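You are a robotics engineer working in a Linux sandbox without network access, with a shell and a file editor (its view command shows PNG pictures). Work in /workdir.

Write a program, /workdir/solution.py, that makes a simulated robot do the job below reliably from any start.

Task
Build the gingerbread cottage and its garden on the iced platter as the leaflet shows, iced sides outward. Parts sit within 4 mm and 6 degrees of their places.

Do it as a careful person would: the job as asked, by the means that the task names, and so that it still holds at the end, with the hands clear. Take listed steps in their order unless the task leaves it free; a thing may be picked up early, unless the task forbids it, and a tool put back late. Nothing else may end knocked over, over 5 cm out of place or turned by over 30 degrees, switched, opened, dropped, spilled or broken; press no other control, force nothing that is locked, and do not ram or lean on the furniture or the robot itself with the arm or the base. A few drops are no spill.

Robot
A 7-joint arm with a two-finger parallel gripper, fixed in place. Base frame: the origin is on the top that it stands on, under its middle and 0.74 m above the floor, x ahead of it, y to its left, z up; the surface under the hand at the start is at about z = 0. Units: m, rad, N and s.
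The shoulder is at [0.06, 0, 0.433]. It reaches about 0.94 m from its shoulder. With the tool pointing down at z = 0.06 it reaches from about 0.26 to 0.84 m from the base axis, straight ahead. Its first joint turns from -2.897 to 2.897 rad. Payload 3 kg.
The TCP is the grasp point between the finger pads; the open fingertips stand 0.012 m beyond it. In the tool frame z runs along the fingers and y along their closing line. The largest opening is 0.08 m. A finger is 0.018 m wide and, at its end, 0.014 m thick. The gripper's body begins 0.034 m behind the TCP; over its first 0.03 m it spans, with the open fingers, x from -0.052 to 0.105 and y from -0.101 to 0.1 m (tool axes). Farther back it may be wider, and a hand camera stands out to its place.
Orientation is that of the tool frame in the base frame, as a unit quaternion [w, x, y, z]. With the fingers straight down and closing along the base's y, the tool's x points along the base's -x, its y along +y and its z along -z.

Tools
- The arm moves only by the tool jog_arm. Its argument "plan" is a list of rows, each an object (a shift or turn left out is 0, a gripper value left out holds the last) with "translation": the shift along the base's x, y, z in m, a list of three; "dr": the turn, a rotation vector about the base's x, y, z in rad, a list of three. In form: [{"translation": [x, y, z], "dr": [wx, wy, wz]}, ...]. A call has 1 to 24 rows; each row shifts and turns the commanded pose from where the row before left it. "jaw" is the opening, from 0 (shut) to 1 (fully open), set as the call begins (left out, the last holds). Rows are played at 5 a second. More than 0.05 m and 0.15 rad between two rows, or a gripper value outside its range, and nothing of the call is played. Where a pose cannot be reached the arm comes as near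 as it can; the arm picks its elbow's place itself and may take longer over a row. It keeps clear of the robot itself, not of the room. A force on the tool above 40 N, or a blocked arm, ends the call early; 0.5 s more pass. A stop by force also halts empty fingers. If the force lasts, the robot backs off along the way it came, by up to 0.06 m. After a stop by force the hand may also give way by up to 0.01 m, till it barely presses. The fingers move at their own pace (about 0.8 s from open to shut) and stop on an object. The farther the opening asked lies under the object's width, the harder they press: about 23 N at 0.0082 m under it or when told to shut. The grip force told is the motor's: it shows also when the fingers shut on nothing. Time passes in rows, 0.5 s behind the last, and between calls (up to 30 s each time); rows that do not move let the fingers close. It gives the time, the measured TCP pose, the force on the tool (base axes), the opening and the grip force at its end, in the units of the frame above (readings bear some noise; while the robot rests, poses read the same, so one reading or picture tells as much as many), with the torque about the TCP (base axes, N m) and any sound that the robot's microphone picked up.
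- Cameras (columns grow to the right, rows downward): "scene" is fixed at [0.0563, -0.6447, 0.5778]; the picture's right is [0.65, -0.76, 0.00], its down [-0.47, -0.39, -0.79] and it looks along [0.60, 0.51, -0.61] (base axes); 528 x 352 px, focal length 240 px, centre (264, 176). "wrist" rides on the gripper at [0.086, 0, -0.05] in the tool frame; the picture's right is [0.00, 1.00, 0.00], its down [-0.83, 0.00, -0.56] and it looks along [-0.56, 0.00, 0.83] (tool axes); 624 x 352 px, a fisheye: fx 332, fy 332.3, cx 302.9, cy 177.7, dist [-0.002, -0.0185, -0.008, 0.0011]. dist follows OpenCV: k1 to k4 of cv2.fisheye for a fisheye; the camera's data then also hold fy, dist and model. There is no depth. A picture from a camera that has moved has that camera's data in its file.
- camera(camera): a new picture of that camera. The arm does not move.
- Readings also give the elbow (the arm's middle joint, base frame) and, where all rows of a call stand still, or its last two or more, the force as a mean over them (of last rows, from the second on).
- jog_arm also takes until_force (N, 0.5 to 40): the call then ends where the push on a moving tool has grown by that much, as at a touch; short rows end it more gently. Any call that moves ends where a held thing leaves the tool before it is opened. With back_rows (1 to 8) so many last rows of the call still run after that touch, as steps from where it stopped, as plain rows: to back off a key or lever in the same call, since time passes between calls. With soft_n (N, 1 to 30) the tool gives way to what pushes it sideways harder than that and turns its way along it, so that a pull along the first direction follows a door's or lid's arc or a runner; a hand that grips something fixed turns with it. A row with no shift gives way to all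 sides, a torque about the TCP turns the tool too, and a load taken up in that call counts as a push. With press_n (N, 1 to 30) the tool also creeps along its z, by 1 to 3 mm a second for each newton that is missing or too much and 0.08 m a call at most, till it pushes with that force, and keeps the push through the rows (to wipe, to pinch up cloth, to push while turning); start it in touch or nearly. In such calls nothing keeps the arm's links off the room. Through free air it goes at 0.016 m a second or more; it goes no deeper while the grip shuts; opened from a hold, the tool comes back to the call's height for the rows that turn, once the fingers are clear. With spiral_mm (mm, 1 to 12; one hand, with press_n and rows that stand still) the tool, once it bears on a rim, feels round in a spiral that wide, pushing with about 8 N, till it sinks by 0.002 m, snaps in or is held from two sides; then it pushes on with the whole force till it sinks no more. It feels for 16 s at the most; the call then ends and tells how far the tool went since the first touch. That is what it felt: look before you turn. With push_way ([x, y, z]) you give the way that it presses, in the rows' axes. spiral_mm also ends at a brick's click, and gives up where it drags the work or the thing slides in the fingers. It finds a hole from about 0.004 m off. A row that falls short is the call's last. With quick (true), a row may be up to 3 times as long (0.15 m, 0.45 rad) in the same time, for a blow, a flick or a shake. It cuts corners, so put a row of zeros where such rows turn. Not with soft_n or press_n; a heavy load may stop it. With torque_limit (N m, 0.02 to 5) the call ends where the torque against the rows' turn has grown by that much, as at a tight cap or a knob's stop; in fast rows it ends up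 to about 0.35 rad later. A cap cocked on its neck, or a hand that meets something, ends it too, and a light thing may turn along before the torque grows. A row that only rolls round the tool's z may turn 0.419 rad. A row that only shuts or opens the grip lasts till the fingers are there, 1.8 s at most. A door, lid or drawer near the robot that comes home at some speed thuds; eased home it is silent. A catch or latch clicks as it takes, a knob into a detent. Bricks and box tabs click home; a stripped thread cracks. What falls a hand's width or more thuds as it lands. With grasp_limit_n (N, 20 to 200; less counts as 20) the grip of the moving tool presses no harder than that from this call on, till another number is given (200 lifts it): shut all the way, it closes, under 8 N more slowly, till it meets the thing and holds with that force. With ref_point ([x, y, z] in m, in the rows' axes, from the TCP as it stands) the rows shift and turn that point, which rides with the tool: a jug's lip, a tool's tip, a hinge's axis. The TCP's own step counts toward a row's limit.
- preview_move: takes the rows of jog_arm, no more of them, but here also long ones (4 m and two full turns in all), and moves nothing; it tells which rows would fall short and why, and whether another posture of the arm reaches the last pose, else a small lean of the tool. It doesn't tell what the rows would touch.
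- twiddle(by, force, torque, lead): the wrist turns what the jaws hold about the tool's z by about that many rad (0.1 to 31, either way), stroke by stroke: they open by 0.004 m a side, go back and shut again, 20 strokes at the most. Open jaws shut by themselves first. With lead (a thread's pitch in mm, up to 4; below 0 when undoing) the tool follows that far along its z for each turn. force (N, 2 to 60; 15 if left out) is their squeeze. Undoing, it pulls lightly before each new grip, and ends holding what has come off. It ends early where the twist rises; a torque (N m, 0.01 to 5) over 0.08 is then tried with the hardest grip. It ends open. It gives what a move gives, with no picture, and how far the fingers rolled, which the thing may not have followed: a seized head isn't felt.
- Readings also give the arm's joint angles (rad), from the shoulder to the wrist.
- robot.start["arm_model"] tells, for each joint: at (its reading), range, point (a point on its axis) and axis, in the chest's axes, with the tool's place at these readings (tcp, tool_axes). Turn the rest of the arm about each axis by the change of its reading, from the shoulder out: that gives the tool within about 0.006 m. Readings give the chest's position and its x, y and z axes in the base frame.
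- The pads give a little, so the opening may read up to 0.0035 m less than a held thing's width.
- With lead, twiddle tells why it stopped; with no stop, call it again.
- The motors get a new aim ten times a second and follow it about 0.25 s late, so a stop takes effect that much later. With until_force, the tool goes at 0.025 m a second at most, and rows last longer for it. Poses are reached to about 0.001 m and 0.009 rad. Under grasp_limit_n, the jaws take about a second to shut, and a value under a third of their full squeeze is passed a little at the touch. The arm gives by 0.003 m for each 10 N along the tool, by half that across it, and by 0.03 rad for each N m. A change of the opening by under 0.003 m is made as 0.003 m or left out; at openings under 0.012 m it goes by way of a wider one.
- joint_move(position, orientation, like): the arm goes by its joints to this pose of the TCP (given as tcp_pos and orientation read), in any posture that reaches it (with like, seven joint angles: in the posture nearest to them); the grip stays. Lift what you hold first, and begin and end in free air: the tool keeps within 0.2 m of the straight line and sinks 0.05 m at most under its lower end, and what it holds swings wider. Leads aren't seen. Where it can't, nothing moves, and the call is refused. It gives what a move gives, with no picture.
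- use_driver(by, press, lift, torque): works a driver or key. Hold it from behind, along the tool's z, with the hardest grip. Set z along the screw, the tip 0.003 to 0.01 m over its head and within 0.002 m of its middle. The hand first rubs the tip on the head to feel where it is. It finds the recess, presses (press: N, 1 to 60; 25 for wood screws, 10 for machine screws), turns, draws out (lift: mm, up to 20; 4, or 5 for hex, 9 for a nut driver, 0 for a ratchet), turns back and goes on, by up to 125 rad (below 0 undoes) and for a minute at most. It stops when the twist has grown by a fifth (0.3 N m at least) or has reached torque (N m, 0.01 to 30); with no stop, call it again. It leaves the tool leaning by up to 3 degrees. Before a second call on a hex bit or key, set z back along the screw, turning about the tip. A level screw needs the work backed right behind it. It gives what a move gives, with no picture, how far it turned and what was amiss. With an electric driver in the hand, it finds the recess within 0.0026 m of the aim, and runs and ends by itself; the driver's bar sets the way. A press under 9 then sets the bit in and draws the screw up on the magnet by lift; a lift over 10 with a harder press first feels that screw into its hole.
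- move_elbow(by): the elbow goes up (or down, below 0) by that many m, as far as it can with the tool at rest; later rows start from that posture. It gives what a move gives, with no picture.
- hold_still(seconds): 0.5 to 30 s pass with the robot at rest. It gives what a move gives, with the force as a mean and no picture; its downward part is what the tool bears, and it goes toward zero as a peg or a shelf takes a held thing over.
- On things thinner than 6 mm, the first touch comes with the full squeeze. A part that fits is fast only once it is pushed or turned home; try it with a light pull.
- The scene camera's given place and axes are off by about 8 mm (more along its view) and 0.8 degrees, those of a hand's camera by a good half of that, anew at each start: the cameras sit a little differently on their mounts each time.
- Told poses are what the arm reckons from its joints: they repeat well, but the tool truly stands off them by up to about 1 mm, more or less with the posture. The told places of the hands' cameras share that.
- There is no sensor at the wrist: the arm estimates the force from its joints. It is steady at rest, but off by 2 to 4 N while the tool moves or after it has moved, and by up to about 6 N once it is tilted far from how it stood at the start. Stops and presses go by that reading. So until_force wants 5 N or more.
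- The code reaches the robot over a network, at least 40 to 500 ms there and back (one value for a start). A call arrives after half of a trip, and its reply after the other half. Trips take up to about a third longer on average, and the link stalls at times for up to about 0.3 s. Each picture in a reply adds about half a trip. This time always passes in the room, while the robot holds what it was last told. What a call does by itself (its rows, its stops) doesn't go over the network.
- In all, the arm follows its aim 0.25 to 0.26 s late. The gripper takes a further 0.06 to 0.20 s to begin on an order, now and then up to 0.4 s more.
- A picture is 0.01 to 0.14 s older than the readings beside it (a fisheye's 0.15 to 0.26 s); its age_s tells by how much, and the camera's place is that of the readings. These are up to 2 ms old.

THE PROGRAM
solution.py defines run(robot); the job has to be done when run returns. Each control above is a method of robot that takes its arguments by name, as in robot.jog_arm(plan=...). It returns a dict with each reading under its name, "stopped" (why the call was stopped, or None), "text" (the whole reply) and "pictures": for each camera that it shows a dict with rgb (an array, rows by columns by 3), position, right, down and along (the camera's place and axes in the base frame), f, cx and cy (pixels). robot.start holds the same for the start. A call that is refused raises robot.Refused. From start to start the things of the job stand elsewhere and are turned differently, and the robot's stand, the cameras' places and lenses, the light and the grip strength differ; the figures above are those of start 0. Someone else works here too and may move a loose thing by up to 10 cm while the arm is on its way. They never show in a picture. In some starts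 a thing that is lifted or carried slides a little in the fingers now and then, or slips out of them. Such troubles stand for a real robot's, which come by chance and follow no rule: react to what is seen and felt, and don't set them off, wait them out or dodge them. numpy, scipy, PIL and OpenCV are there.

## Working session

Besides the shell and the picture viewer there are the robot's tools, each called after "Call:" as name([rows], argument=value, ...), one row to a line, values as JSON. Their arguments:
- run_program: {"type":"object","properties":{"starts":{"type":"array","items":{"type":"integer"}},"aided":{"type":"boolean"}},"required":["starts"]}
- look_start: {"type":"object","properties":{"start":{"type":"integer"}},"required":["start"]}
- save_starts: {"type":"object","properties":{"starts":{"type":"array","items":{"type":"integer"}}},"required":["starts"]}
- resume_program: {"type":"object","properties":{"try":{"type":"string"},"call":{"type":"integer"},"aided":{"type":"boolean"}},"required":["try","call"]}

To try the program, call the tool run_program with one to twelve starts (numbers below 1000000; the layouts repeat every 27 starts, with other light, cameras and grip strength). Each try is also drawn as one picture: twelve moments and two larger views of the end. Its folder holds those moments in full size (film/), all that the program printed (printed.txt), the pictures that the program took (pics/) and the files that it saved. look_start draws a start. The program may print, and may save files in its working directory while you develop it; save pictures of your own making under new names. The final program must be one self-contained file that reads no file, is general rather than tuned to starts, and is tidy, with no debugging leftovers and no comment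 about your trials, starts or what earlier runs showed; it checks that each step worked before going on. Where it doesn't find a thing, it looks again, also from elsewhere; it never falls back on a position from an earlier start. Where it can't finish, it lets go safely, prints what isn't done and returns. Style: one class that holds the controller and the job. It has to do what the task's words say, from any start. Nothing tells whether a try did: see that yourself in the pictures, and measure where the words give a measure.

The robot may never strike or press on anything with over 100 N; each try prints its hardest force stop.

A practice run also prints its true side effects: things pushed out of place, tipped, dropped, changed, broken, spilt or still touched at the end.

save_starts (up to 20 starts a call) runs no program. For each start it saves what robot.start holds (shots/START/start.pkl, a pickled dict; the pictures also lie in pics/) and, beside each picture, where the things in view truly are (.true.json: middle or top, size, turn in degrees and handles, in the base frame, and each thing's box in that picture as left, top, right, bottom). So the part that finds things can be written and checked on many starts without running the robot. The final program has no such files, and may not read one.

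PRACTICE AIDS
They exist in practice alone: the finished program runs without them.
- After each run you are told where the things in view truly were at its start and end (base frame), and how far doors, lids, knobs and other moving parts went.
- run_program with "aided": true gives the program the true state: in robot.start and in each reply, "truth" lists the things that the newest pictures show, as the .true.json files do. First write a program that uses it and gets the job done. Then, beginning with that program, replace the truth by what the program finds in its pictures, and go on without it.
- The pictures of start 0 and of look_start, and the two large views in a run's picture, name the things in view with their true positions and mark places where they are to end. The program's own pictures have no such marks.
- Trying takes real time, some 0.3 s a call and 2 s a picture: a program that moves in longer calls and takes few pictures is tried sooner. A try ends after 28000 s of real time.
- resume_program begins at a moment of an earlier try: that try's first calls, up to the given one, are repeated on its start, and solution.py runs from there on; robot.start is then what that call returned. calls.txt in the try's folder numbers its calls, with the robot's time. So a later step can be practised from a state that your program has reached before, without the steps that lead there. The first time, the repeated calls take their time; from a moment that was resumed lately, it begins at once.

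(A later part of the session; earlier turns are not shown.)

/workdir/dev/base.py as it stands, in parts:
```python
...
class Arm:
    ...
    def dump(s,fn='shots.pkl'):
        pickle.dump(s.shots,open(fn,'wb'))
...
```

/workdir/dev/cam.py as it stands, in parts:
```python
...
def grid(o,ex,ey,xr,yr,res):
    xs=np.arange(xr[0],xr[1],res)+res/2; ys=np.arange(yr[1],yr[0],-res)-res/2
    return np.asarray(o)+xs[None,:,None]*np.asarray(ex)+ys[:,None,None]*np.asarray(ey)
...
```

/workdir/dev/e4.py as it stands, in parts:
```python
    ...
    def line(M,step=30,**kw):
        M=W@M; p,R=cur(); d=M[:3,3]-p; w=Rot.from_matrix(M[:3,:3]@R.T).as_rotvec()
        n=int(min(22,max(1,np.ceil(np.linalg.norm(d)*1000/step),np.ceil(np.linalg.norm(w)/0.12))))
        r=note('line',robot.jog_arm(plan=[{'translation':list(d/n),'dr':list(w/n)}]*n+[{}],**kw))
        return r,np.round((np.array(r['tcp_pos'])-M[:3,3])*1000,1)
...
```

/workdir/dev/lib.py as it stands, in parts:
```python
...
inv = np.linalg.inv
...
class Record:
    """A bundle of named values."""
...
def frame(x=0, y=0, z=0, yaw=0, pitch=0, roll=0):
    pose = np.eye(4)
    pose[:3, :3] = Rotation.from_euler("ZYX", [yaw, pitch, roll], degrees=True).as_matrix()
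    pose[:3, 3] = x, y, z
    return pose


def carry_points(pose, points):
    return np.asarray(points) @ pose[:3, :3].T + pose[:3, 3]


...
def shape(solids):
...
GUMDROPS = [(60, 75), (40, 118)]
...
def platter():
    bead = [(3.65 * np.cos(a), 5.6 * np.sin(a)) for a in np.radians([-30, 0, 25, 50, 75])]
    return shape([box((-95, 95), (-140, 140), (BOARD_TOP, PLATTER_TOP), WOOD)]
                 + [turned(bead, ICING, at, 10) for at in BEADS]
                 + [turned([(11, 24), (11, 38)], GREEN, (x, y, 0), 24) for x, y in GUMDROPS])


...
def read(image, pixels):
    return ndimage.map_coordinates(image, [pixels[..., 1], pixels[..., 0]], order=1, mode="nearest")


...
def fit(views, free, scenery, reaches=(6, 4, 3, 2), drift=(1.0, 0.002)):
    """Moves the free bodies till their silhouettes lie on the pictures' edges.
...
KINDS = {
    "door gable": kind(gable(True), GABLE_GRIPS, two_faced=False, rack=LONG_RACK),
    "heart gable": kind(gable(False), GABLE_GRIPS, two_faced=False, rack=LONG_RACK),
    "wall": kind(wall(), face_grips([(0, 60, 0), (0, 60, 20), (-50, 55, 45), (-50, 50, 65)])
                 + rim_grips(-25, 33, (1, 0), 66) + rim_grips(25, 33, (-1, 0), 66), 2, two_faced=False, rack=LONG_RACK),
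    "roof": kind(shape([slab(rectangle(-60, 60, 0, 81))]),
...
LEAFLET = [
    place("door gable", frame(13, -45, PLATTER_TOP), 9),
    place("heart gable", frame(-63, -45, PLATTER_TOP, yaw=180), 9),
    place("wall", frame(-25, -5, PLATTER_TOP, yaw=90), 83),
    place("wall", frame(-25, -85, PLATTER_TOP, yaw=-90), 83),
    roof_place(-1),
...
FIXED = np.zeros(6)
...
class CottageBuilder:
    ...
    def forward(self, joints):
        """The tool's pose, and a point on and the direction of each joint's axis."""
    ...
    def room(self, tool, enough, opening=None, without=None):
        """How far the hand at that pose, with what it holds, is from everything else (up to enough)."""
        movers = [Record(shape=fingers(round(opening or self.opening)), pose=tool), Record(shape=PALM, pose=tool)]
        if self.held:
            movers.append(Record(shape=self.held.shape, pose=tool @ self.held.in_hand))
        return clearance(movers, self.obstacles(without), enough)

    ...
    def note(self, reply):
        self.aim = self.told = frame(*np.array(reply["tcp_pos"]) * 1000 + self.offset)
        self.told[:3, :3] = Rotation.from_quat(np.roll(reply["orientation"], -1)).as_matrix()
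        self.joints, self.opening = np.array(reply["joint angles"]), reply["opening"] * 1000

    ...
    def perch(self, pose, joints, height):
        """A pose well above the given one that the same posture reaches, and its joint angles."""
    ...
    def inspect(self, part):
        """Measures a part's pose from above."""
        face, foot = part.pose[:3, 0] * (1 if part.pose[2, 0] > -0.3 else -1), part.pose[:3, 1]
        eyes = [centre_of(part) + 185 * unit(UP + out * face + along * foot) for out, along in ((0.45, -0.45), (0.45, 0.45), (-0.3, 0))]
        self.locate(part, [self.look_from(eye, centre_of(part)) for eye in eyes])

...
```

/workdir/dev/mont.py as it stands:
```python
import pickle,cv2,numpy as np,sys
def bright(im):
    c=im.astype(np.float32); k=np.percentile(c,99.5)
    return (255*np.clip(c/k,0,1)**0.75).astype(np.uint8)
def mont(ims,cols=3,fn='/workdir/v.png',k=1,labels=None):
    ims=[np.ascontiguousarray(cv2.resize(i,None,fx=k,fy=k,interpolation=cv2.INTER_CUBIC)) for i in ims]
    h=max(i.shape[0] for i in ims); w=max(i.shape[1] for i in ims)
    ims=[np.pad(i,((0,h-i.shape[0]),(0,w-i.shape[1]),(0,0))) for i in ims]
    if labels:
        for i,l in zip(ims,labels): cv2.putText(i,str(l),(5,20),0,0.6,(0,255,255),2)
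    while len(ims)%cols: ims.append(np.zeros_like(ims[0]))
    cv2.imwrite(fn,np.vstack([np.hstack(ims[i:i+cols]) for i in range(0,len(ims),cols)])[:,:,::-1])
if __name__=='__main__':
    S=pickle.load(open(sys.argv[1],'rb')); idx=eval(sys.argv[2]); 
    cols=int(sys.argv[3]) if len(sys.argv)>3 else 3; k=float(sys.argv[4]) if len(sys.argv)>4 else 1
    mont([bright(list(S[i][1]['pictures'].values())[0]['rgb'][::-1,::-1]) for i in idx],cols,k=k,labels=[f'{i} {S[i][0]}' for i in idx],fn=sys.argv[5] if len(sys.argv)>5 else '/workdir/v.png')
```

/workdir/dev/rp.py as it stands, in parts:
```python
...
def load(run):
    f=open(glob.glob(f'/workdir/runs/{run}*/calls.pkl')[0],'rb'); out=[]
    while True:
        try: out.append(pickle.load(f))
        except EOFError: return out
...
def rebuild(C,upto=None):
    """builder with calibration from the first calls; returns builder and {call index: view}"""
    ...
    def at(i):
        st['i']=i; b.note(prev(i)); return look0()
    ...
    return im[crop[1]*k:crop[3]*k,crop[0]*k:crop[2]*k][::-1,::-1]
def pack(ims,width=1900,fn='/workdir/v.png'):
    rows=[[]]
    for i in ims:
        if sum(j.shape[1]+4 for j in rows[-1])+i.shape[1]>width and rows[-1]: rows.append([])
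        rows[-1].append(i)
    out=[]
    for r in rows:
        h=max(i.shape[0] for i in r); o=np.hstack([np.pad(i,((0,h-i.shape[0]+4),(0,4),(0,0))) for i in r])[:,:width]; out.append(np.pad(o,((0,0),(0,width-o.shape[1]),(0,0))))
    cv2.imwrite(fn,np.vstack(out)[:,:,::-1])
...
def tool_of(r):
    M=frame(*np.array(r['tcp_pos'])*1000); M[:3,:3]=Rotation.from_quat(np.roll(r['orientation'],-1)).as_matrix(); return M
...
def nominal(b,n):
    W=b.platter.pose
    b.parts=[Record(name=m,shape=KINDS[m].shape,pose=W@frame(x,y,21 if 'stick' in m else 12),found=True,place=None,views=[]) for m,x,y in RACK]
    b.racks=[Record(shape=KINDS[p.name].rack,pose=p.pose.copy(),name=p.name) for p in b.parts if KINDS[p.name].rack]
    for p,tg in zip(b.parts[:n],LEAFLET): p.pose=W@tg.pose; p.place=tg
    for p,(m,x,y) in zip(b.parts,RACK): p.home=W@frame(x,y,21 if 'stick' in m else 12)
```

```bash
cd /workdir/dev; cat > t24.py <<'E'
exec(open('rp.py').read())
C=load(sys.argv[1]); a,b_=int(sys.argv[2]),int(sys.argv[3])
for i in range(a,b_):
    n,k,r=C[i]
    if isinstance(r,str): print(i,n,'REF',r[:150]); continue
    if n=='camera': print(i,n); continue
    print(i,n,len(k.get('plan',[])),np.round(np.array(r['tcp_pos'])*1000),np.round(tool_of(r)[:3,2],2),np.round(r['joint angles'],2),(r['stopped'] or '')[:80], np.round(k.get('like',[]),2), [l[:140] for l in r['text'].split('\n') if 'reach' in l][:1])
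E
python3 t24.py 015_start22 66 78; python3 t24.py 015_start22 210 218
```

```text
66 jog_arm 5 [531. 308. 107.] [ 0.   -0.01 -1.  ] [ 1.57  1.06 -0.97  2.02  1.25  0.85  1.41]  [] []
67 camera
68 jog_arm 3 [530. 308.  99.] [ 0.   -0.01 -1.  ] [ 1.56  1.07 -0.95  2.01  1.26  0.84  1.4 ]  [] []
69 jog_arm 8 [530. 309.  85.] [ 0. -0. -1.] [ 1.54  1.09 -0.92  2.    1.29  0.82  1.39]  [] []
70 jog_arm 6 [531. 308.  82.] [ 0. -0. -1.] [ 1.53  1.09 -0.92  1.99  1.29  0.82  1.39]  [] []
71 camera
72 jog_arm 3 [532. 308.  80.] [ 0. -0. -1.] [ 1.52  1.1  -0.91  1.98  1.29  0.82  1.39]  [] []
73 camera
74 jog_arm 3 [532. 308.  80.] [ 0. -0. -1.] [ 1.53  1.09 -0.91  1.98  1.29  0.82  1.39]  [] []
75 jog_arm 6 [531. 308. 115.] [ 0. -0. -1.] [ 1.58  1.04 -0.98  2.03  1.24  0.86  1.41]  [] []
76 jog_arm 16 [528. 282. 119.] [-0.03  0.29 -0.96] [ 1.52  1.   -1.01  2.13  1.59  0.99  2.08]  [] ['out of reach, approached as far as the arm can: row 11 (row 11: joint 7 at its end (1 is at the shoulder); short by 0.003 m and 0.122 rad)']
77 jog_arm 10 [476. 310. 136.] [-0. -0. -1.] [ 1.79  1.   -1.08  2.19  1.3   0.89  1.41]  [] []
210 camera
211 jog_arm 6 [530. 309. 114.] [ 0. -0. -1.] [ 1.59  1.06 -1.    2.03  1.26  0.87  1.4 ]  [] []
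212 jog_arm 16 [527. 281. 118.] [-0.03  0.29 -0.96] [ 1.49  0.97 -0.99  2.13  1.56  0.97  2.08]  [] ['out of reach, approached as far as the arm can: row 11 (row 11: joint 7 at its end (1 is at the shoulder); short by 0.003 m and 0.122 rad)']
213 jog_arm 22 [526. 292. 121.] [-0.04  0.28 -0.96] [ 1.54  1.01 -1.03  2.11  1.58  1.01  2.08]  [] ['out of reach, approached as far as the arm can: row 1 (row 1: joint 7 at its end (1 is at the shoulder); short by 0.005 m and 0.017 rad)']
214 jog_arm 22 [526. 303. 124.] [-0.05  0.28 -0.96] [ 1.54  1.   -1.01  2.09  1.54  1.    2.07]  [] ['out of reach, approached as far as the arm can: row 1 (row 1: joint 7 at its end (1 is at the shoulder); short by 0.004 m and 0.017 rad)']
215 jog_arm 21 [524. 317. 127.] [-0.05  0.26 -0.96] [ 1.58  1.04 -1.05  2.07  1.55  1.04  2.07]  [] ['out of reach, approached as far as the arm can: row 2 (row 2: joint 7 at its end (1 is at the shoulder); short by 0.015 m and 0.052 rad)']
216 jog_arm 20 [496. 594. 124.] [-0. -0. -1.] [ 1.61  1.42 -1.12  1.24  1.26  1.2   2.04]  [] []
217 camera
```

```bash
cd /workdir/dev; cat > t25.py <<'E'
exec(open('rp.py').read())
C=load('015_start22'); b=rebuild(C); nominal(b,0)
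print(b.limits)
del b.travel, b.follow
b.note(C[75][2]); part=b.parts[11]; part.pose=b.platter.pose@LEAFLET[11].pose
b.follow=lambda poses,*a,**k: print('follow',len(poses),poses[-1][:3,3])
b.hop=lambda j: print('hop',j)
b.look=lambda:None
o=b.swing_to
def sw(goal,joints):
    print('swing',goal[:3,3],joints,b.joints)
    for height in range(230,520,40):
        (start, first), (_, last) = b.perch(b.tool, b.joints, height), b.perch(goal, joints, height)
        print(height,first,last,[round(b.room(b.forward(a)[0],35)) for a in np.linspace(first,last,13)])
    return o(goal,joints)
b.swing_to=sw
b.inspect(part)
E
python3 t25.py 2>&1 | tail -30
```

```text
[[-2.86  2.86]
 [-1.73  1.73]
 [-2.86  2.86]
 [ 0.1   3.04]
 [-2.86  2.86]
 [-0.58  3.12]
 [-3.65  2.08]]
swing [525.96 265.11 152.9 ] [-0.18  0.62  0.47  2.38 -0.79 -0.14 -2.12] [ 1.58  1.04 -0.98  2.03  1.24  0.85  1.41]
230 [ 1.63  0.7  -1.08  2.12  0.85  0.85  1.59] [-0.58  0.51  0.9   2.46 -0.7   0.05 -2.2 ] [35, 35, 35, 35, 14, 29, 27, 27, 35, 35, 35, 35, 35]
270 [ 1.73  0.71 -1.23  2.11  0.85  0.95  1.6 ] [-0.78  0.47  1.14  2.48 -0.58  0.14 -2.29] [35, 35, 35, 35, 21, 33, 32, 35, 35, 35, 35, 35, 35]
310 [ 1.82  0.73 -1.36  2.09  0.84  1.06  1.6 ] [-1.01  0.52  1.39  2.47 -0.66  0.28 -2.22] [35, 35, 35, 32, 34, 23, 21, 30, 35, 35, 35, 35, 35]
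350 [ 1.89  0.8  -1.5   2.05  0.87  1.19  1.58] [-1.16  0.67  1.58  2.43 -0.84  0.47 -2.09] [35, 35, 35, 35, 18, -6, -8, -6, 15, 31, 35, 35, 35]
390 [ 1.92  0.85 -1.61  2.01  0.89  1.31  1.56] [-1.21  0.81  1.71  2.39 -0.92  0.65 -2.02] [35, 35, 35, 32, -5, -8, -15, -19, -6, 31, 35, 35, 35]
430 [ 1.92  0.88 -1.69  1.95  0.88  1.42  1.56] [-1.24  0.9   1.81  2.35 -0.92  0.79 -2.  ] [35, 35, 35, 31, -6, -12, -24, -32, -7, 35, 35, 35, 35]
470 [ 1.92  0.89 -1.76  1.88  0.87  1.52  1.56] [-1.24  0.94  1.9   2.3  -0.89  0.9  -2.  ] [35, 35, 35, 35, -5, -10, -23, -29, -6, 35, 35, 35, 35]
510 [ 1.9   0.88 -1.81  1.8   0.84  1.6   1.58] [-1.24  0.95  1.97  2.23 -0.85  0.99 -2.01] [35, 35, 35, 35, 13, -6, -15, -18, 5, 32, 35, 35, 35]
follow 16 [525.96 265.11 152.9 ]
Traceback (most recent call last):
  File "/workdir/dev/t25.py", line 17, in <module>
    b.inspect(part)
    ~~~~~~~~~^^^^^^
  File "<string>", line 1052, in inspect
  File "<string>", line 872, in look_from
  File "<string>", line 849, in travel
Stuck: the hand did not get to where it should
```

```bash
cd /workdir/dev; cat t21.py t23.py; python3 t21.py 015 2>&1 | tail -40
```

```text
import pickle,glob,numpy as np,collections,sys
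np.set_printoptions(precision=1,suppress=True)
R=[]
for f in sorted(glob.glob(f'/workdir/runs/{sys.argv[1]}_*/out.pkl')):
    o=pickle.load(open(f,'rb')); R+=o
    print(f.split('/')[3],' '.join(f"{r['t0']}{r['mode'][0:2]}{r['t1']['tilt']}>{r['t2']}>{r['t3']['tilt']}" for r in o)); print('     ',[round(r['g'][1]) for r in o])
for key in('mode','op'):
    for up in (True,False):
        d=collections.defaultdict(list)
        for r in R:
            if (r['t0']<=2)==up: d[r[key]].append(r['t3']['tilt']<=3)
        print(key,'from upright' if up else 'from lean',{k:f'{sum(v)}/{len(v)}' for k,v in d.items()})
exec(open('rp.py').read())
ims=[]
for run,ns in (('015_start0',(0,6)),('015_start23',(0,3)),('015_start14',(9,12)),('015_start10',(0,11))):
    C=load(run); b=rebuild(C); O=pickle.load(open(f'/workdir/runs/{run}/out.pkl','rb'))
    for n in ns:
        o=O[n]
        for i in (o['i0'],o['i1']):
            v=b.at(i); part=Record(shape=KINDS[o['name']].shape,pose=b.told@o['in_hand'])
            fit([v],[(b.platter,FIXED)],b.furniture[1:]+[part],(6,4,3,2)); part.pose=v.pose@v.to_tool@o['in_hand']
            c=project(v,carry_points(part.pose,[0,0,0])).astype(int)
            ims.append(overlay(v,[part,b.platter],b.furniture[1:],k=4,crop=(c[0]-29,max(0,c[1]-55),c[0]+29,max(0,c[1]-55)+200)))
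pack(ims,1900)
015_start0 0ha0>5>9 9re1>10>10 10ha1>10>10 10re1>0>0 0re1>4>9 9pr0>3>9 9re3>10>10 10ha1>1>1 1ga1>10>10 0ha0>10>10 10ha1>0>0 0ze0>3>10 10pr1>5>10 10re0>11>10 10ga1>10>10 10ha0>0>0 0pr0>2>10 10ze1>0>0
      [20, 20, 19, 20, 20, 20, 20, 20, 19, 19, 20, 20, 20, 20, 21, 21, 21, 21]
015_start10 0re0>0>0 0re0>0>1 1ha0>0>0 0pr0>0>0 0ze0>4>11 11ze1>10>10 10pr3>11>11 11re4>11>11 11ze2>11>11 0re0>4>10 10ha2>3>11 11pr2>11>11 11pr0>11>11 11ze0>0>0 0ga0>11>11 11ha2>11>11 11pr2>11>11 11ga3>11>11
      [21, 21, 20, 21, 21, 21, 21, 21, 22, 20, 21, 22, 21, 21, 22, 21, 21, 20]
015_start11 0ha0>3>3 3pr0>0>0 0re0>5>5 5pr1>10>10 10ze1>11>11 11ze5>11>11 11ze0>0>0 0re0>2>12 12ga2>11>11 0ha0>9>10 10pr1>10>10 10ga1>5>11 11pr0>7>11 11pr1>3>3 3re3>11>11 11pr2>11>11 11ze2>11>11 11pr1>5>11
      [27, 25, 24, 17, 18, 18, 18, 18, 18, 18, 18, 18, 18, 18, 18, 19, 19, 18]
015_start14 0ha0>5>10 10re1>6>10 10ze1>0>0 0ze0>4>17 17ha1>11>11 11ha2>11>11 11ga2>11>11 11re2>11>11 11re1>11>11 0ha1>10>10 10pr0>9>10 10ze2>11>11 11re2>10>10 10ha2>1>1 1ze0>11>11 11ze3>11>11 11ga2>11>11 11ha2>11>11
      [18, 18, 18, 18, 18, 19, 19, 19, 19, 27, 18, 18, 18, 19, 19, 19, 19, 19]
015_start2 0re0>0>0 0pr0>5>10 10ha2>3>3 3pr1>10>10 10ha1>2>15 15ga0>10>10 10re0>2>10 10ze4>11>11 11ga5>11>11 0ze0>2>2 2ga2>11>11 11re1>4>10 10re2>11>11 11ha1>9>10 10pr1>2>14 14pr0>10>10 10pr1>4>14 14ga1>1>0
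      [22, 19, 20, 20, 20, 19, 20, 20, 20, 20, 19, 20, 18, 19, 19, 19, 18, 18]
015_start22 0pr0>10>10 10pr0>0>0 0ze0>0>0 0pr0>4>9 9ga0>0>0 0pr1>1>1 1ze0>0>0 0ga0>0>0 0re0>6>9 0re1>1>1 1ze1>10>10 10ze1>10>10 10pr1>4>10 10re1>10>10 10ga1>0>0
      [19, 20, 20, 20, 20, 20, 20, 20, 20, 19, 20, 21, 21, 21, 21]
015_start23 0ze0>2>10 10ga2>11>11 11pr4>12>12 12ha3>11>11 11pr2>0>0 0pr3>11>11 11pr7>12>12 12ze4>12>12 12pr0>5>20 0ga0>0>0 0re0>9>5 5re1>5>11 11ze1>11>11 11ze3>12>12
      [18, 18, 19, 19, 20, 20, 19, 19, 20, 19, 18, 20, 20, 19]
015_start4 0ga0>4>9 9pr0>9>9 9re0>10>9 9pr0>6>9 9ha1>0>0 0ze0>4>9 9ha1>10>10 10pr1>0>0 0pr0>4>4
      [20, 20, 20, 20, 19, 20, 20, 19, 20]
015_start5 0re0>0>0 0ga0>4>10 10pr1>10>10 10pr0>10>10 10ze1>11>11 11ga3>11>11 11ga4>11>11 11ha2>2>2 2pr1>0>0 0ha1>10>10 10re1>11>11 11ga0>4>11 11ze3>11>11 11re3>11>11 11re2>11>11 11pr2>12>12 12ze1>11>11 11ha8>12>12
      [16, 16, 16, 16, 16, 16, 17, 16, 16, 16, 16, 15, 16, 16, 16, 16, 16, 16]
015_start9 0pr0>0>0 0ga0>10>10 10ha0>1>1 1ha1>8>10 10re1>2>10 10pr2>10>10 10ze3>11>11 11re2>10>10 10ha2>10>10 0ga1>10>10 10ha1>10>10 10re0>0>0 0ga0>10>10 10re1>10>10 10re1>10>10 10ha1>4>13 13ga0>3>10 10ze0>2>2
      [20, 20, 20, 20, 20, 20, 20, 20, 19, 20, 20, 20, 20, 20, 20, 20, 20, 20]
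mode from upright {'hard': '2/9', 'relax': '5/11', 'gap': '2/10', 'zero': '3/10', 'press': '4/10'}
mode from lean {'relax': '2/24', 'hard': '8/22', 'press': '5/31', 'gap': '3/16', 'zero': '5/21'}
op from upright {np.float64(15.0): '7/32', np.float64(10.5): '4/9', np.float64(25.0): '5/9'}
op from lean {np.float64(15.0): '11/61', np.float64(10.5): '9/32', np.float64(25.0): '3/21'}
```

```bash
cd /workdir/dev; cat > t26.py <<'E'
import pickle,glob,numpy as np,collections,sys
R=[]
for f in sorted(glob.glob(f'/workdir/runs/015_*/out.pkl')): R+=pickle.load(open(f,'rb'))
for op in (10.5,15,25):
    print(op,sorted(collections.Counter((r['t2'],r['t3']['tilt']) for r in R if r['op']==op).items()))
E
python3 t26.py; cat > t27.py <<'E'
exec(open('rp.py').read())
rows=[]
for f in sorted(glob.glob('/workdir/runs/015_*/out.pkl')):
    run=f.split('/')[3]; C=load(run+'/'[:0]) if False else None
    fh=open(f'/workdir/runs/{run}/calls.pkl','rb'); C=[]
    while True:
        try: C.append(pickle.load(fh))
        except EOFError: break
    b=rebuild(C); O=pickle.load(open(f,'rb'))
    for o in O:
        G=b.platter.pose@frame(*GUMDROPS[0 if 'yellow' in o['name'] else 1],24)
        res=[]
        for i in (o['i0'],o['i1']):
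            v=b.at(i); part=Record(shape=KINDS[o['name']].shape,pose=b.told@o['in_hand'])
            fit([v],[(b.platter,FIXED)],b.furniture[1:]+[part],(6,4,3,2)); part.pose=v.pose@v.to_tool@o['in_hand']
            P0=part.pose; c=part.shape.centre.copy(); part.shape.centre=np.array([0,0,57.])
            fit([v],[(part,np.array([.5,1,.3,.08,.015,.02]))],b.furniture,(12,8,5,3,2,2),(0,0)); part.shape.centre=c
            Q=inv(G)@part.pose
            res+=[*carry_points(Q,[0,0,0]),*carry_points(Q,[0,0,55])[:2],part.share]
        # where it lies afterwards
        cc=carry_points(inv(G),np.array(o['t3']['centre'])*1000) if 'centre' in o['t3'] else np.zeros(3)
        rows.append((run,o['name'][0],o['t0'],o['mode'],o['op'],o['t1']['tilt'],o['t2'],o['t3']['tilt'],np.array(res),cc))
pickle.dump(rows,open('t27.pkl','wb'))
E
time python3 t27.py
```

```text
10.5 [((0, 0), 6), ((1, 1), 3), ((2, 2), 1), ((2, 10), 4), ((2, 12), 1), ((2, 14), 1), ((2, 15), 1), ((3, 3), 3), ((3, 10), 1), ((3, 11), 1), ((10, 10), 6), ((11, 11), 12), ((12, 12), 1)]
15 [((0, 0), 14), ((0, 1), 1), ((1, 0), 1), ((2, 2), 2), ((3, 9), 1), ((3, 10), 1), ((4, 4), 1), ((4, 9), 4), ((4, 10), 4), ((4, 11), 2), ((4, 13), 1), ((4, 14), 1), ((4, 17), 1), ((5, 5), 1), ((5, 9), 1), ((5, 10), 3), ((5, 11), 2), ((5, 20), 1), ((6, 9), 2), ((6, 10), 1), ((7, 11), 1), ((9, 9), 1), ((10, 10), 18), ((11, 11), 24), ((12, 12), 4)]
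25 [((0, 0), 6), ((1, 1), 2), ((5, 11), 1), ((8, 10), 1), ((9, 5), 1), ((9, 10), 3), ((10, 9), 1), ((10, 10), 7), ((11, 10), 1), ((11, 11), 6), ((12, 12), 1)]
real	0m40.032s
user	0m38.024s
sys	0m1.797s
```

```bash
cd /workdir/dev; cat > t28.py <<'E'
import pickle,numpy as np,matplotlib; matplotlib.use('Agg'); import matplotlib.pyplot as plt
R=pickle.load(open('t27.pkl','rb'))
A=np.array([r[8] for r in R]); t3=np.array([r[7] for r in R]); t0=np.array([r[2] for r in R]); cc=np.array([r[9] for r in R])
col=np.where(t3<=1,'g',np.where(t3<=5,'c','r'))
f,a=plt.subplots(2,3,figsize=(16,10))
a=a.ravel()
a[0].scatter(A[:,0],A[:,1],c=col); a[0].set_title('tip xy above')
a[1].scatter(A[:,3],A[:,4],c=col); a[1].set_title('head xy above')
a[2].scatter(A[:,6],A[:,7],c=col); a[2].set_title('tip xy in hole')
a[3].scatter(A[:,9],A[:,10],c=col); a[3].set_title('head xy in hole')
a[4].scatter(A[:,9]-A[:,6],A[:,10]-A[:,7],c=col); a[4].set_title('head-tip in hole')
a[5].scatter(cc[:,0]+np.random.randn(len(cc))*.15,cc[:,1]+np.random.randn(len(cc))*.15,c=col); a[5].set_title('final centre')
for x in a: x.grid()
plt.tight_layout(); plt.savefig('/workdir/v.png',dpi=75)
E
python3 t28.py
```

```text
Traceback (most recent call last):
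  File "/workdir/dev/t28.py", line 1, in <module>
    import pickle,numpy as np,matplotlib; matplotlib.use('Agg'); import matplotlib.pyplot as plt
    ^^^^^^^^^^^^^^^^^^^^^^^^^^^^^^^^^^^^
ModuleNotFoundError: No module named 'matplotlib'
```

View /workdir/v.png

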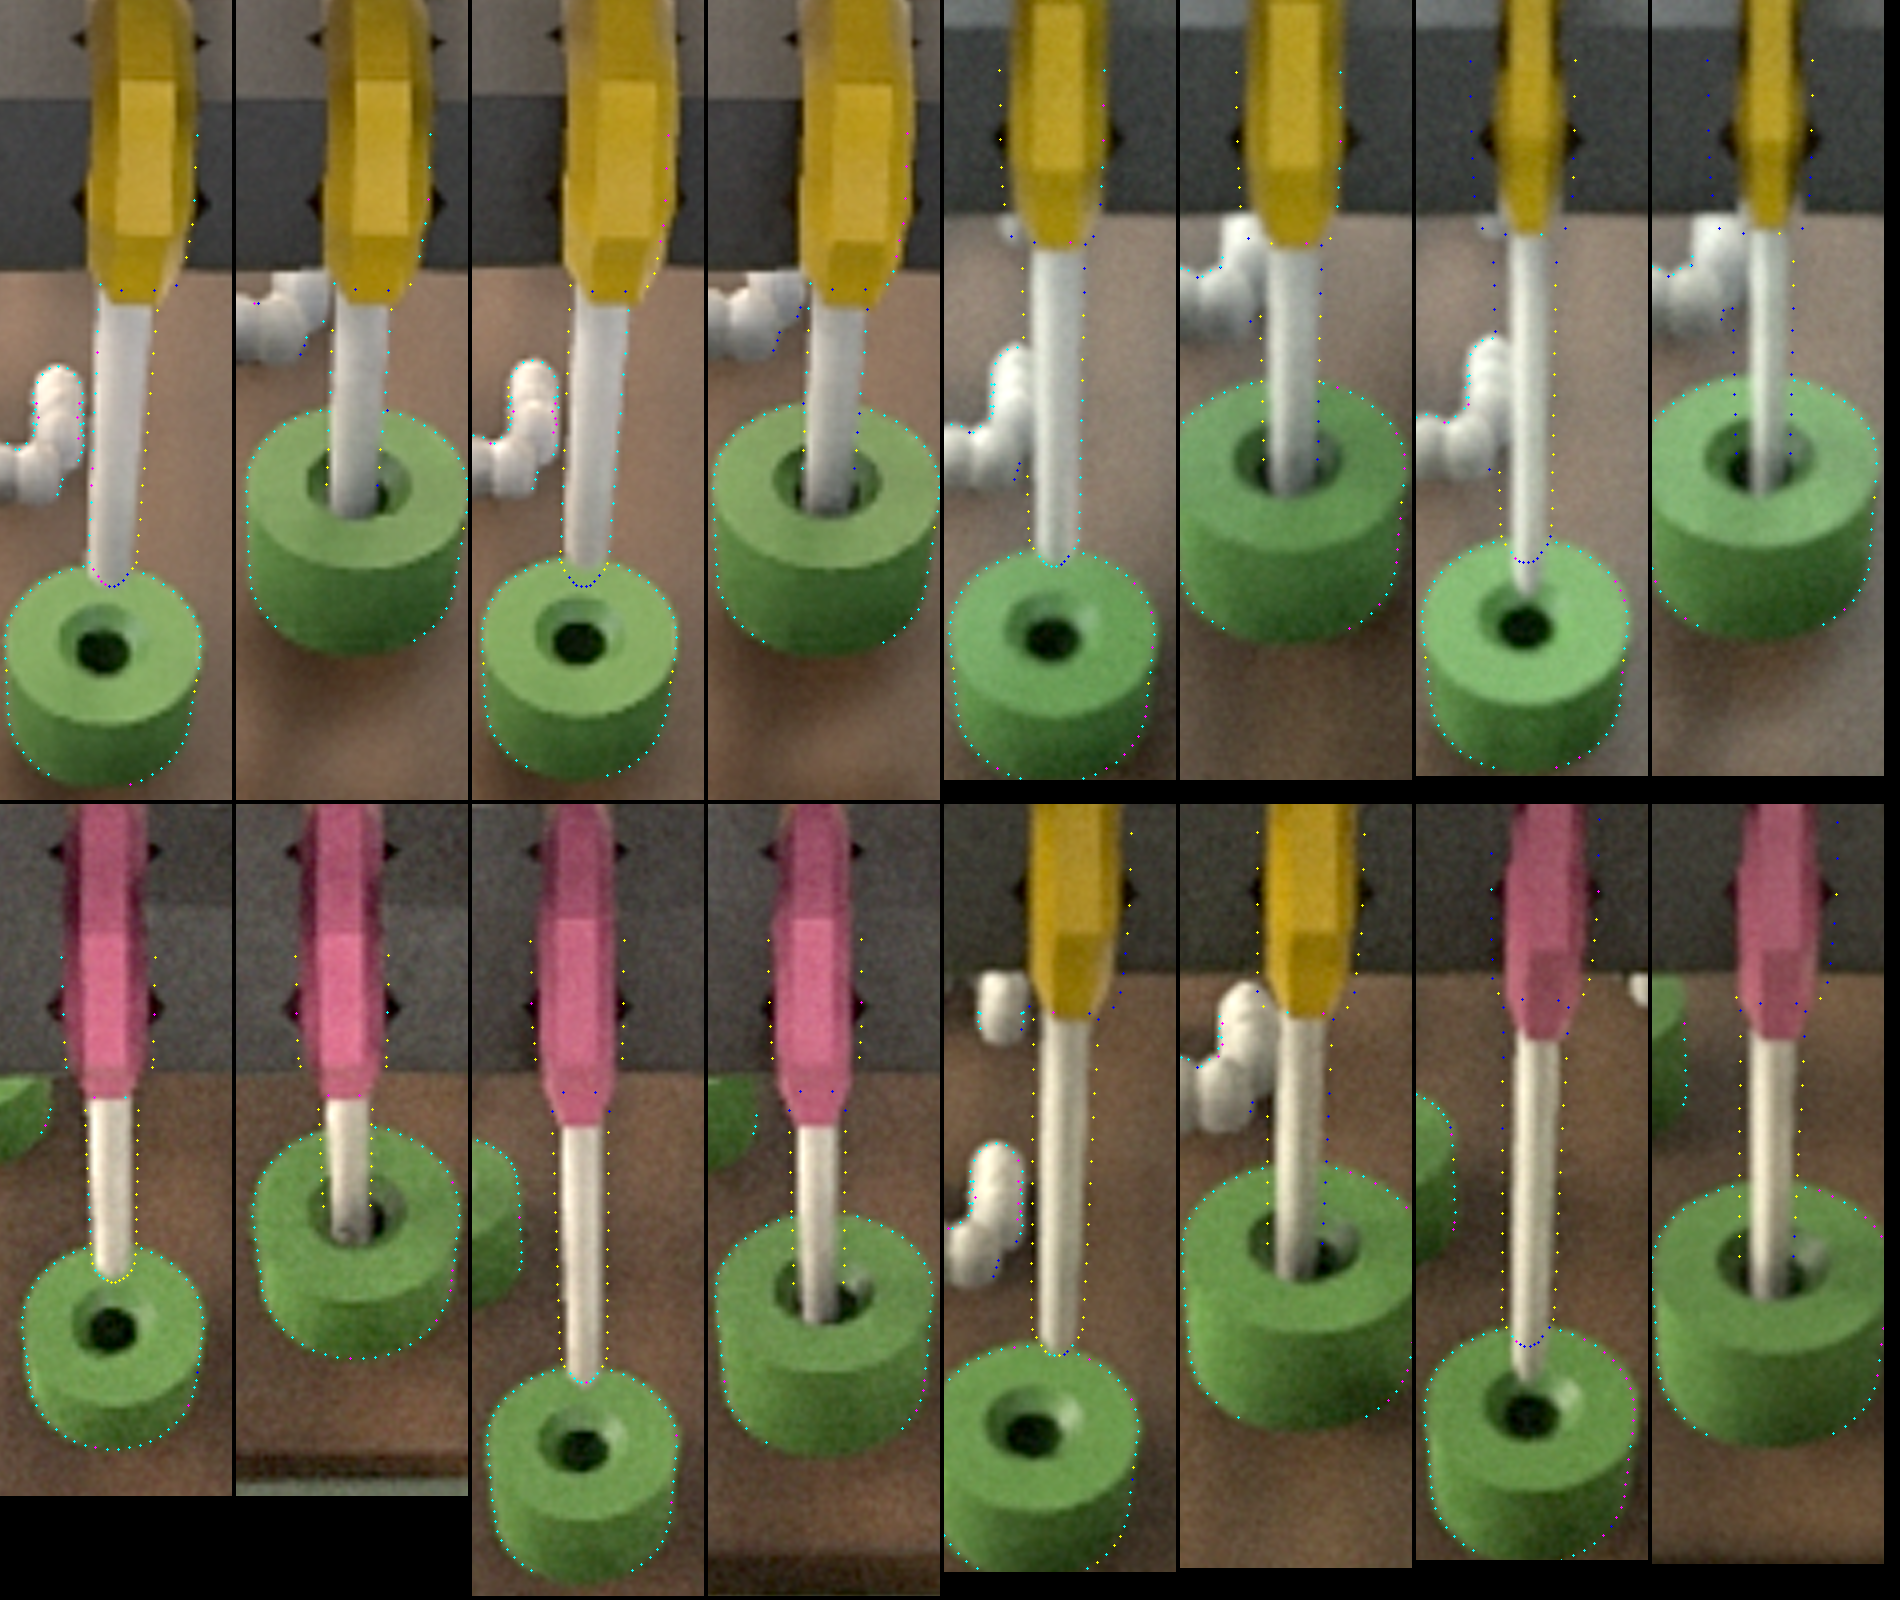

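```bash
cd /workdir/dev; cat > plot.py <<'E'
import cv2,numpy as np
def scatter(x,y,col,title,lim=None,S=420):
    x,y=np.asarray(x,float),np.asarray(y,float)
    lim=lim or (x.min(),x.max(),y.min(),y.max()); im=np.full((S,S,3),255,np.uint8)
    X=lambda v:int(20+(v-lim[0])/(lim[1]-lim[0])*(S-40)); Y=lambda v:int(S-20-(v-lim[2])/(lim[3]-lim[2])*(S-40))
    for ax,(a,b) in enumerate((lim[:2],lim[2:])):
        st=10**np.floor(np.log10((b-a)/2)); 
        for v in np.arange(np.ceil(a/st)*st,b,st):
            c=(0,0,0) if abs(v)<1e-9 else (220,220,220)
            if ax==0: cv2.line(im,(X(v),0),(X(v),S),c); cv2.putText(im,f'{v:g}'[:4],(X(v),S-4),0,.3,(0,0,0))
            else: cv2.line(im,(0,Y(v)),(S,Y(v)),c); cv2.putText(im,f'{v:g}'[:4],(0,Y(v)),0,.3,(0,0,0))
    for a,b,c in zip(x,y,col): cv2.circle(im,(X(a),Y(b)),3,{'g':(0,170,0),'c':(255,120,0),'r':(0,0,255),'k':(0,0,0)}[c],-1)
    cv2.putText(im,title,(25,14),0,.5,(0,0,0)); return im
def save(ims,cols=3):
    while len(ims)%cols: ims.append(ims[0]*0)
    cv2.imwrite('/workdir/v.png',np.vstack([np.hstack(ims[i:i+cols]) for i in range(0,len(ims),cols)]))
E
cat > t28.py <<'E'
import pickle,numpy as np; from plot import *
R=pickle.load(open('t27.pkl','rb'))
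A=np.array([r[8] for r in R]); t3=np.array([r[7] for r in R]); t0=np.array([r[2] for r in R]); cc=np.array([r[9] for r in R])
col=np.where(t3<=1,'g',np.where(t3<=5,'c','r')); L=(-3,3,-3,3)
save([scatter(A[:,0],A[:,1],col,'tip above',(-6,6,-6,6)),scatter(A[:,3],A[:,4],col,'head above',L),scatter(A[:,6],A[:,7],col,'tip in hole',L),scatter(A[:,9],A[:,10],col,'head in hole',L),
scatter(A[:,9]-A[:,6],A[:,10]-A[:,7],col,'head-tip',L),scatter(cc[:,0]+np.random.randn(len(cc))*.2,cc[:,1]+np.random.randn(len(cc))*.2,col,'final centre',(-10,10,-10,10))])
E
python3 t28.py
```

```text
(no output)
```

View /workdir/v.png

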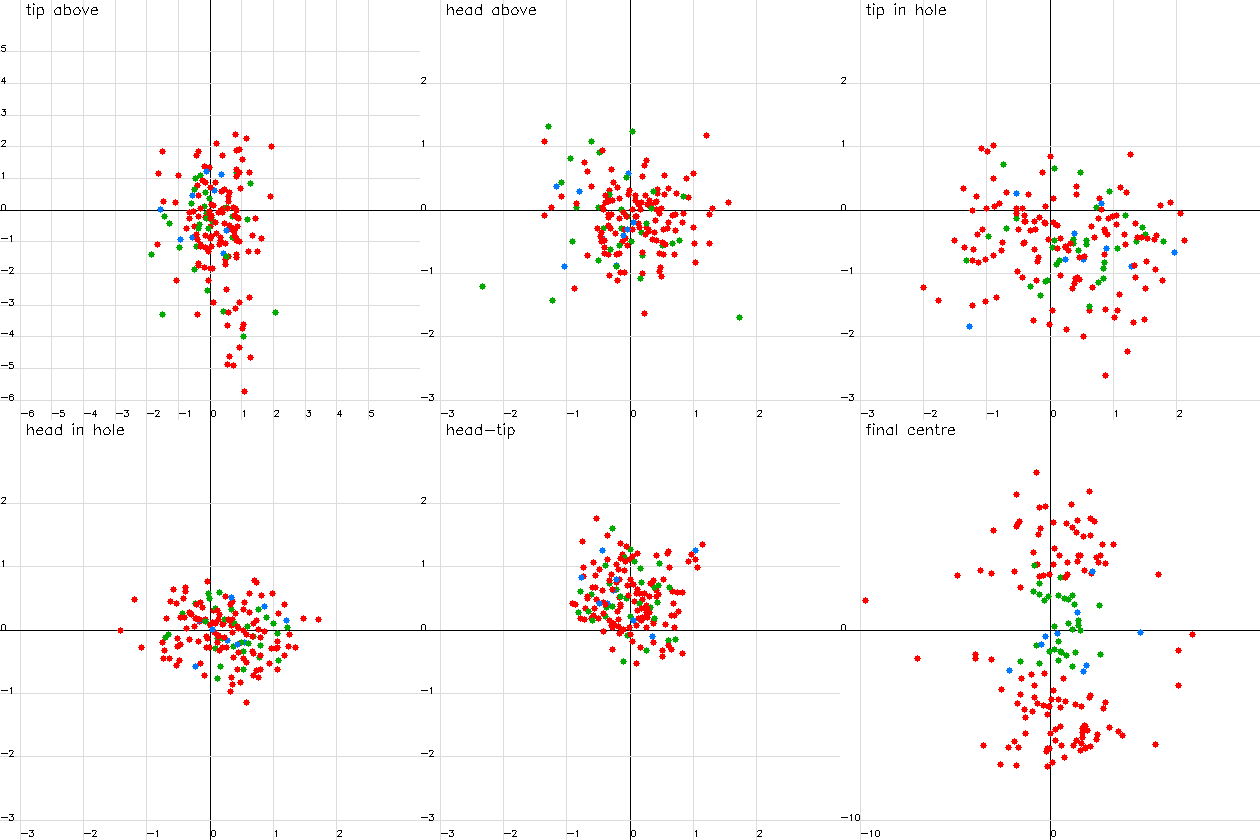

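```bash
cd /workdir; for s in 10 11; do grep -n "jaw" runs/015_start$s/calls.txt | head -5 | cut -c1-220; done; sed -n 25,36p runs/015_start11/calls.txt | cut -c1-200
```

```text
25 36.9 s camera
26 39.6 s jog_arm
27 39.7 s camera
28 41.9 s jog_arm
29 44.3 s jog_arm
30 46.5 s jog_arm
31 48.3 s jog_arm
32 54.1 s jog_arm
33 59.5 s jog_arm
34 62.4 s jog_arm
35 62.5 s camera
36 63.8 s jog_arm
```

```bash
cd /workdir/dev; python3 - <<'E'
exec(open('rp.py').read())
C=load('015_start11')
for i in range(27,34):
    n,k,r=C[i]; print(i,n,{a:b for a,b in k.items() if a!='plan'},len(k.get('plan',[])),r.get('tcp_pos'),r.get('opening'),r.get('gripper_force'))
print(C[31][2]['text'])
E
cat > /workdir/solution.py <<'E'
import numpy as np
def run(robot):
    def go(w,n=4,**k):
        r=robot.jog_arm(plan=[{}]*n,jaw=w/80,**k); t=[x for x in r['truth'] if 'yellow' in x['name']] if isinstance(r['truth'],list) else [x for x in r['truth']['things'] if 'yellow' in x['name']]
        print(w,round(r['opening']*1000,1),r['gripper_force'],t[0]['tilt'] if t else None,r['stopped'] or '',[l for l in r['text'].split('\n') if 'open' in l and ':' not in l][:1],end=' | ')
    go(15,grasp_limit_n=20)
    for w in (9,8,7.5,7,6.7,6.4,6.1,5.8,5.4,5,4):
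        go(w); go(w,2); go(15); print()
E
```

```text
27 camera {'camera': 'wrist'} 0 None None None
28 jog_arm {} 7 [0.5194, 0.5454, 0.1043] 0.0241 0.2
29 jog_arm {'until_force': 10} 9 [0.5196, 0.5451, 0.0692] 0.0241 0.0
30 jog_arm {'jaw': 0, 'grasp_limit_n': 20} 3 [0.5196, 0.5453, 0.0696] 0.0063 28.2
31 jog_arm {} 6 [0.5201, 0.5449, 0.0913] 0.0063 27.3
32 jog_arm {} 24 [0.5421, 0.4372, 0.1067] 0.0063 27.3
33 jog_arm {} 24 [0.5686, 0.3075, 0.107] 0.0063 27.3
t: 48.3
tcp_pos: [0.5201, 0.5449, 0.0913]
orientation: [0.001, 0.707, 0.707, -0.002]
wrist_force: [0.3, 0.5, -0.3]
wrist_torque: [0.01, 0.15, -0.14]
opening: 0.0063
gripper_force: 27.3
joint angles: [0.276, 1.255, 0.826, 1.354, -1.005, 0.977, -3.386]
elbow: [0.3489, 0.145, 0.478]
joints allow a turn about the tool's z of: [6.283, -0.175]
chest position: [-0.0002, -0.0, 0.433]
chest axes: [[1.0, 0.0, 0.0], [0.0, 1.0, 0.0], [0.0, 0.0, 1.0]]
```

Call:
resume_program(try="runs/015_start11", call=30, aided=true)

```text
start 11: the program ran to its end; ended at 99 s after 34 calls; force stops 0; side effects: none; picture: runs/021_start11/film.png
truly, at the start (base frame, m): gingerbread door gable middle [0.515, -0.1, 0.071], turned 90.0 degrees; gingerbread heart gable middle [0.435, -0.1, 0.071], turned 90.0 degrees; gingerbread wall middle [0.52, 0.435, 0.045], turned 90.0 degrees; gingerbread wall middle [0.6, 0.435, 0.045], turned 90.0 degrees; gingerbread roof middle [0.6, -0.1, 0.053], turned 90.0 degrees; gingerbread roof middle [0.68, -0.1, 0.053], turned 90.0 degrees; striped candy stick middle [0.685, 0.185, 0.027], turned 179.0 degrees; forked gingerbread tree middle [0.435, 0.395, 0.056], turned 90.0 degrees; arched gingerbread tree middle [0.435, 0.5, 0.056], turned 90.0 degrees; gingerbread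 fence middle [0.68, 0.395, 0.031], turned 90.0 degrees; gingerbread fence middle [0.68, 0.5, 0.031], turned 90.0 degrees; yellow flower lollipop middle [0.52, 0.545, 0.046], turned 90.0 degrees; pink flower lollipop middle [0.6, 0.545, 0.046], turned 90.0 degrees; iced platter middle [0.52, 0.185, 0.025], turned 90.0 degrees; green pastry board middle [0.56, 0.185, 0.014], turned 90.0 degrees; gingerbread cottage leaflet middle [0.244, 0.232, 0.133], turned 92.0 degrees
truly, at the end (base frame, m): gingerbread door gable middle [0.515, -0.1, 0.071], turned 90.0 degrees; gingerbread heart gable middle [0.435, -0.1, 0.071], turned 90.0 degrees; gingerbread wall middle [0.52, 0.435, 0.045], turned 90.0 degrees; gingerbread wall middle [0.6, 0.435, 0.045], turned 90.0 degrees; gingerbread roof middle [0.6, -0.1, 0.053], turned 90.0 degrees; gingerbread roof middle [0.68, -0.1, 0.053], turned 90.0 degrees; striped candy stick middle [0.685, 0.185, 0.027], turned 177.0 degrees; forked gingerbread tree middle [0.435, 0.395, 0.056], turned 90.0 degrees; arched gingerbread tree middle [0.435, 0.5, 0.056], turned 90.0 degrees; gingerbread fence middle [0.68, 0.395, 0.031], turned 90.0 degrees; gingerbread fence middle [0.68, 0.5, 0.031], turned 90.0 degrees; yellow flower lollipop middle [0.52, 0.541, 0.046], turned 90.0 degrees; pink flower lollipop middle [0.6, 0.545, 0.046], turned 90.0 degrees; iced platter middle [0.52, 0.185, 0.025], turned 90.0 degrees; green pastry board middle [0.56, 0.185, 0.014], turned 90.0 degrees; gingerbread cottage leaflet middle [0.244, 0.232, 0.133], turned 92.0 degrees
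15 15.2 0.0 4  [] | 9 8.3 0.1 2  [] | 9 8.3 0.0 6  [] | 15 15.5 0.0 6  [] | 
8 13.2 0.0 6  [] | 8 8.6 0.0 6  [] | 15 14.9 0.0 6  [] | 
7.5 12.5 0.0 8  [] | 7.5 6.9 0.9 7  [] | 15 14.9 0.0 8  [] | 
7 6.6 0.9 7  [] | 7 6.6 1.6 7  [] | 15 14.9 0.0 8  [] | 
6.7 9.2 0.0 8  [] | 6.7 8.3 0.2 8  [] | 15 15.2 0.0 8  [] | 
6.4 6.6 2.2 7  [] | 6.4 6.6 1.9 7  [] | 15 14.9 0.1 8  [] | 
6.1 6.6 5.6 7  [] | 6.1 6.6 5.3 7  [] | 15 14.5 0.0 8  [] | 
5.8 6.6 5.9 6  [] | 5.8 6.6 6.8 6  [] | 15 15.5 0.0 8  [] | 
5.4 6.6 4.8 7  [] | 5.4 6.6 4.4 7  [] | 15 14.5 0.0 8  [] | 
5 6.6 6.2 8  [] | 5 6.6 6.5 8  [] | 15 15.5 0.0 8  [] | 
4 5.3 38.9 7  [] | 4 5.6 9.3 7  [] | 15 15.5 0.1 9  [] |
```

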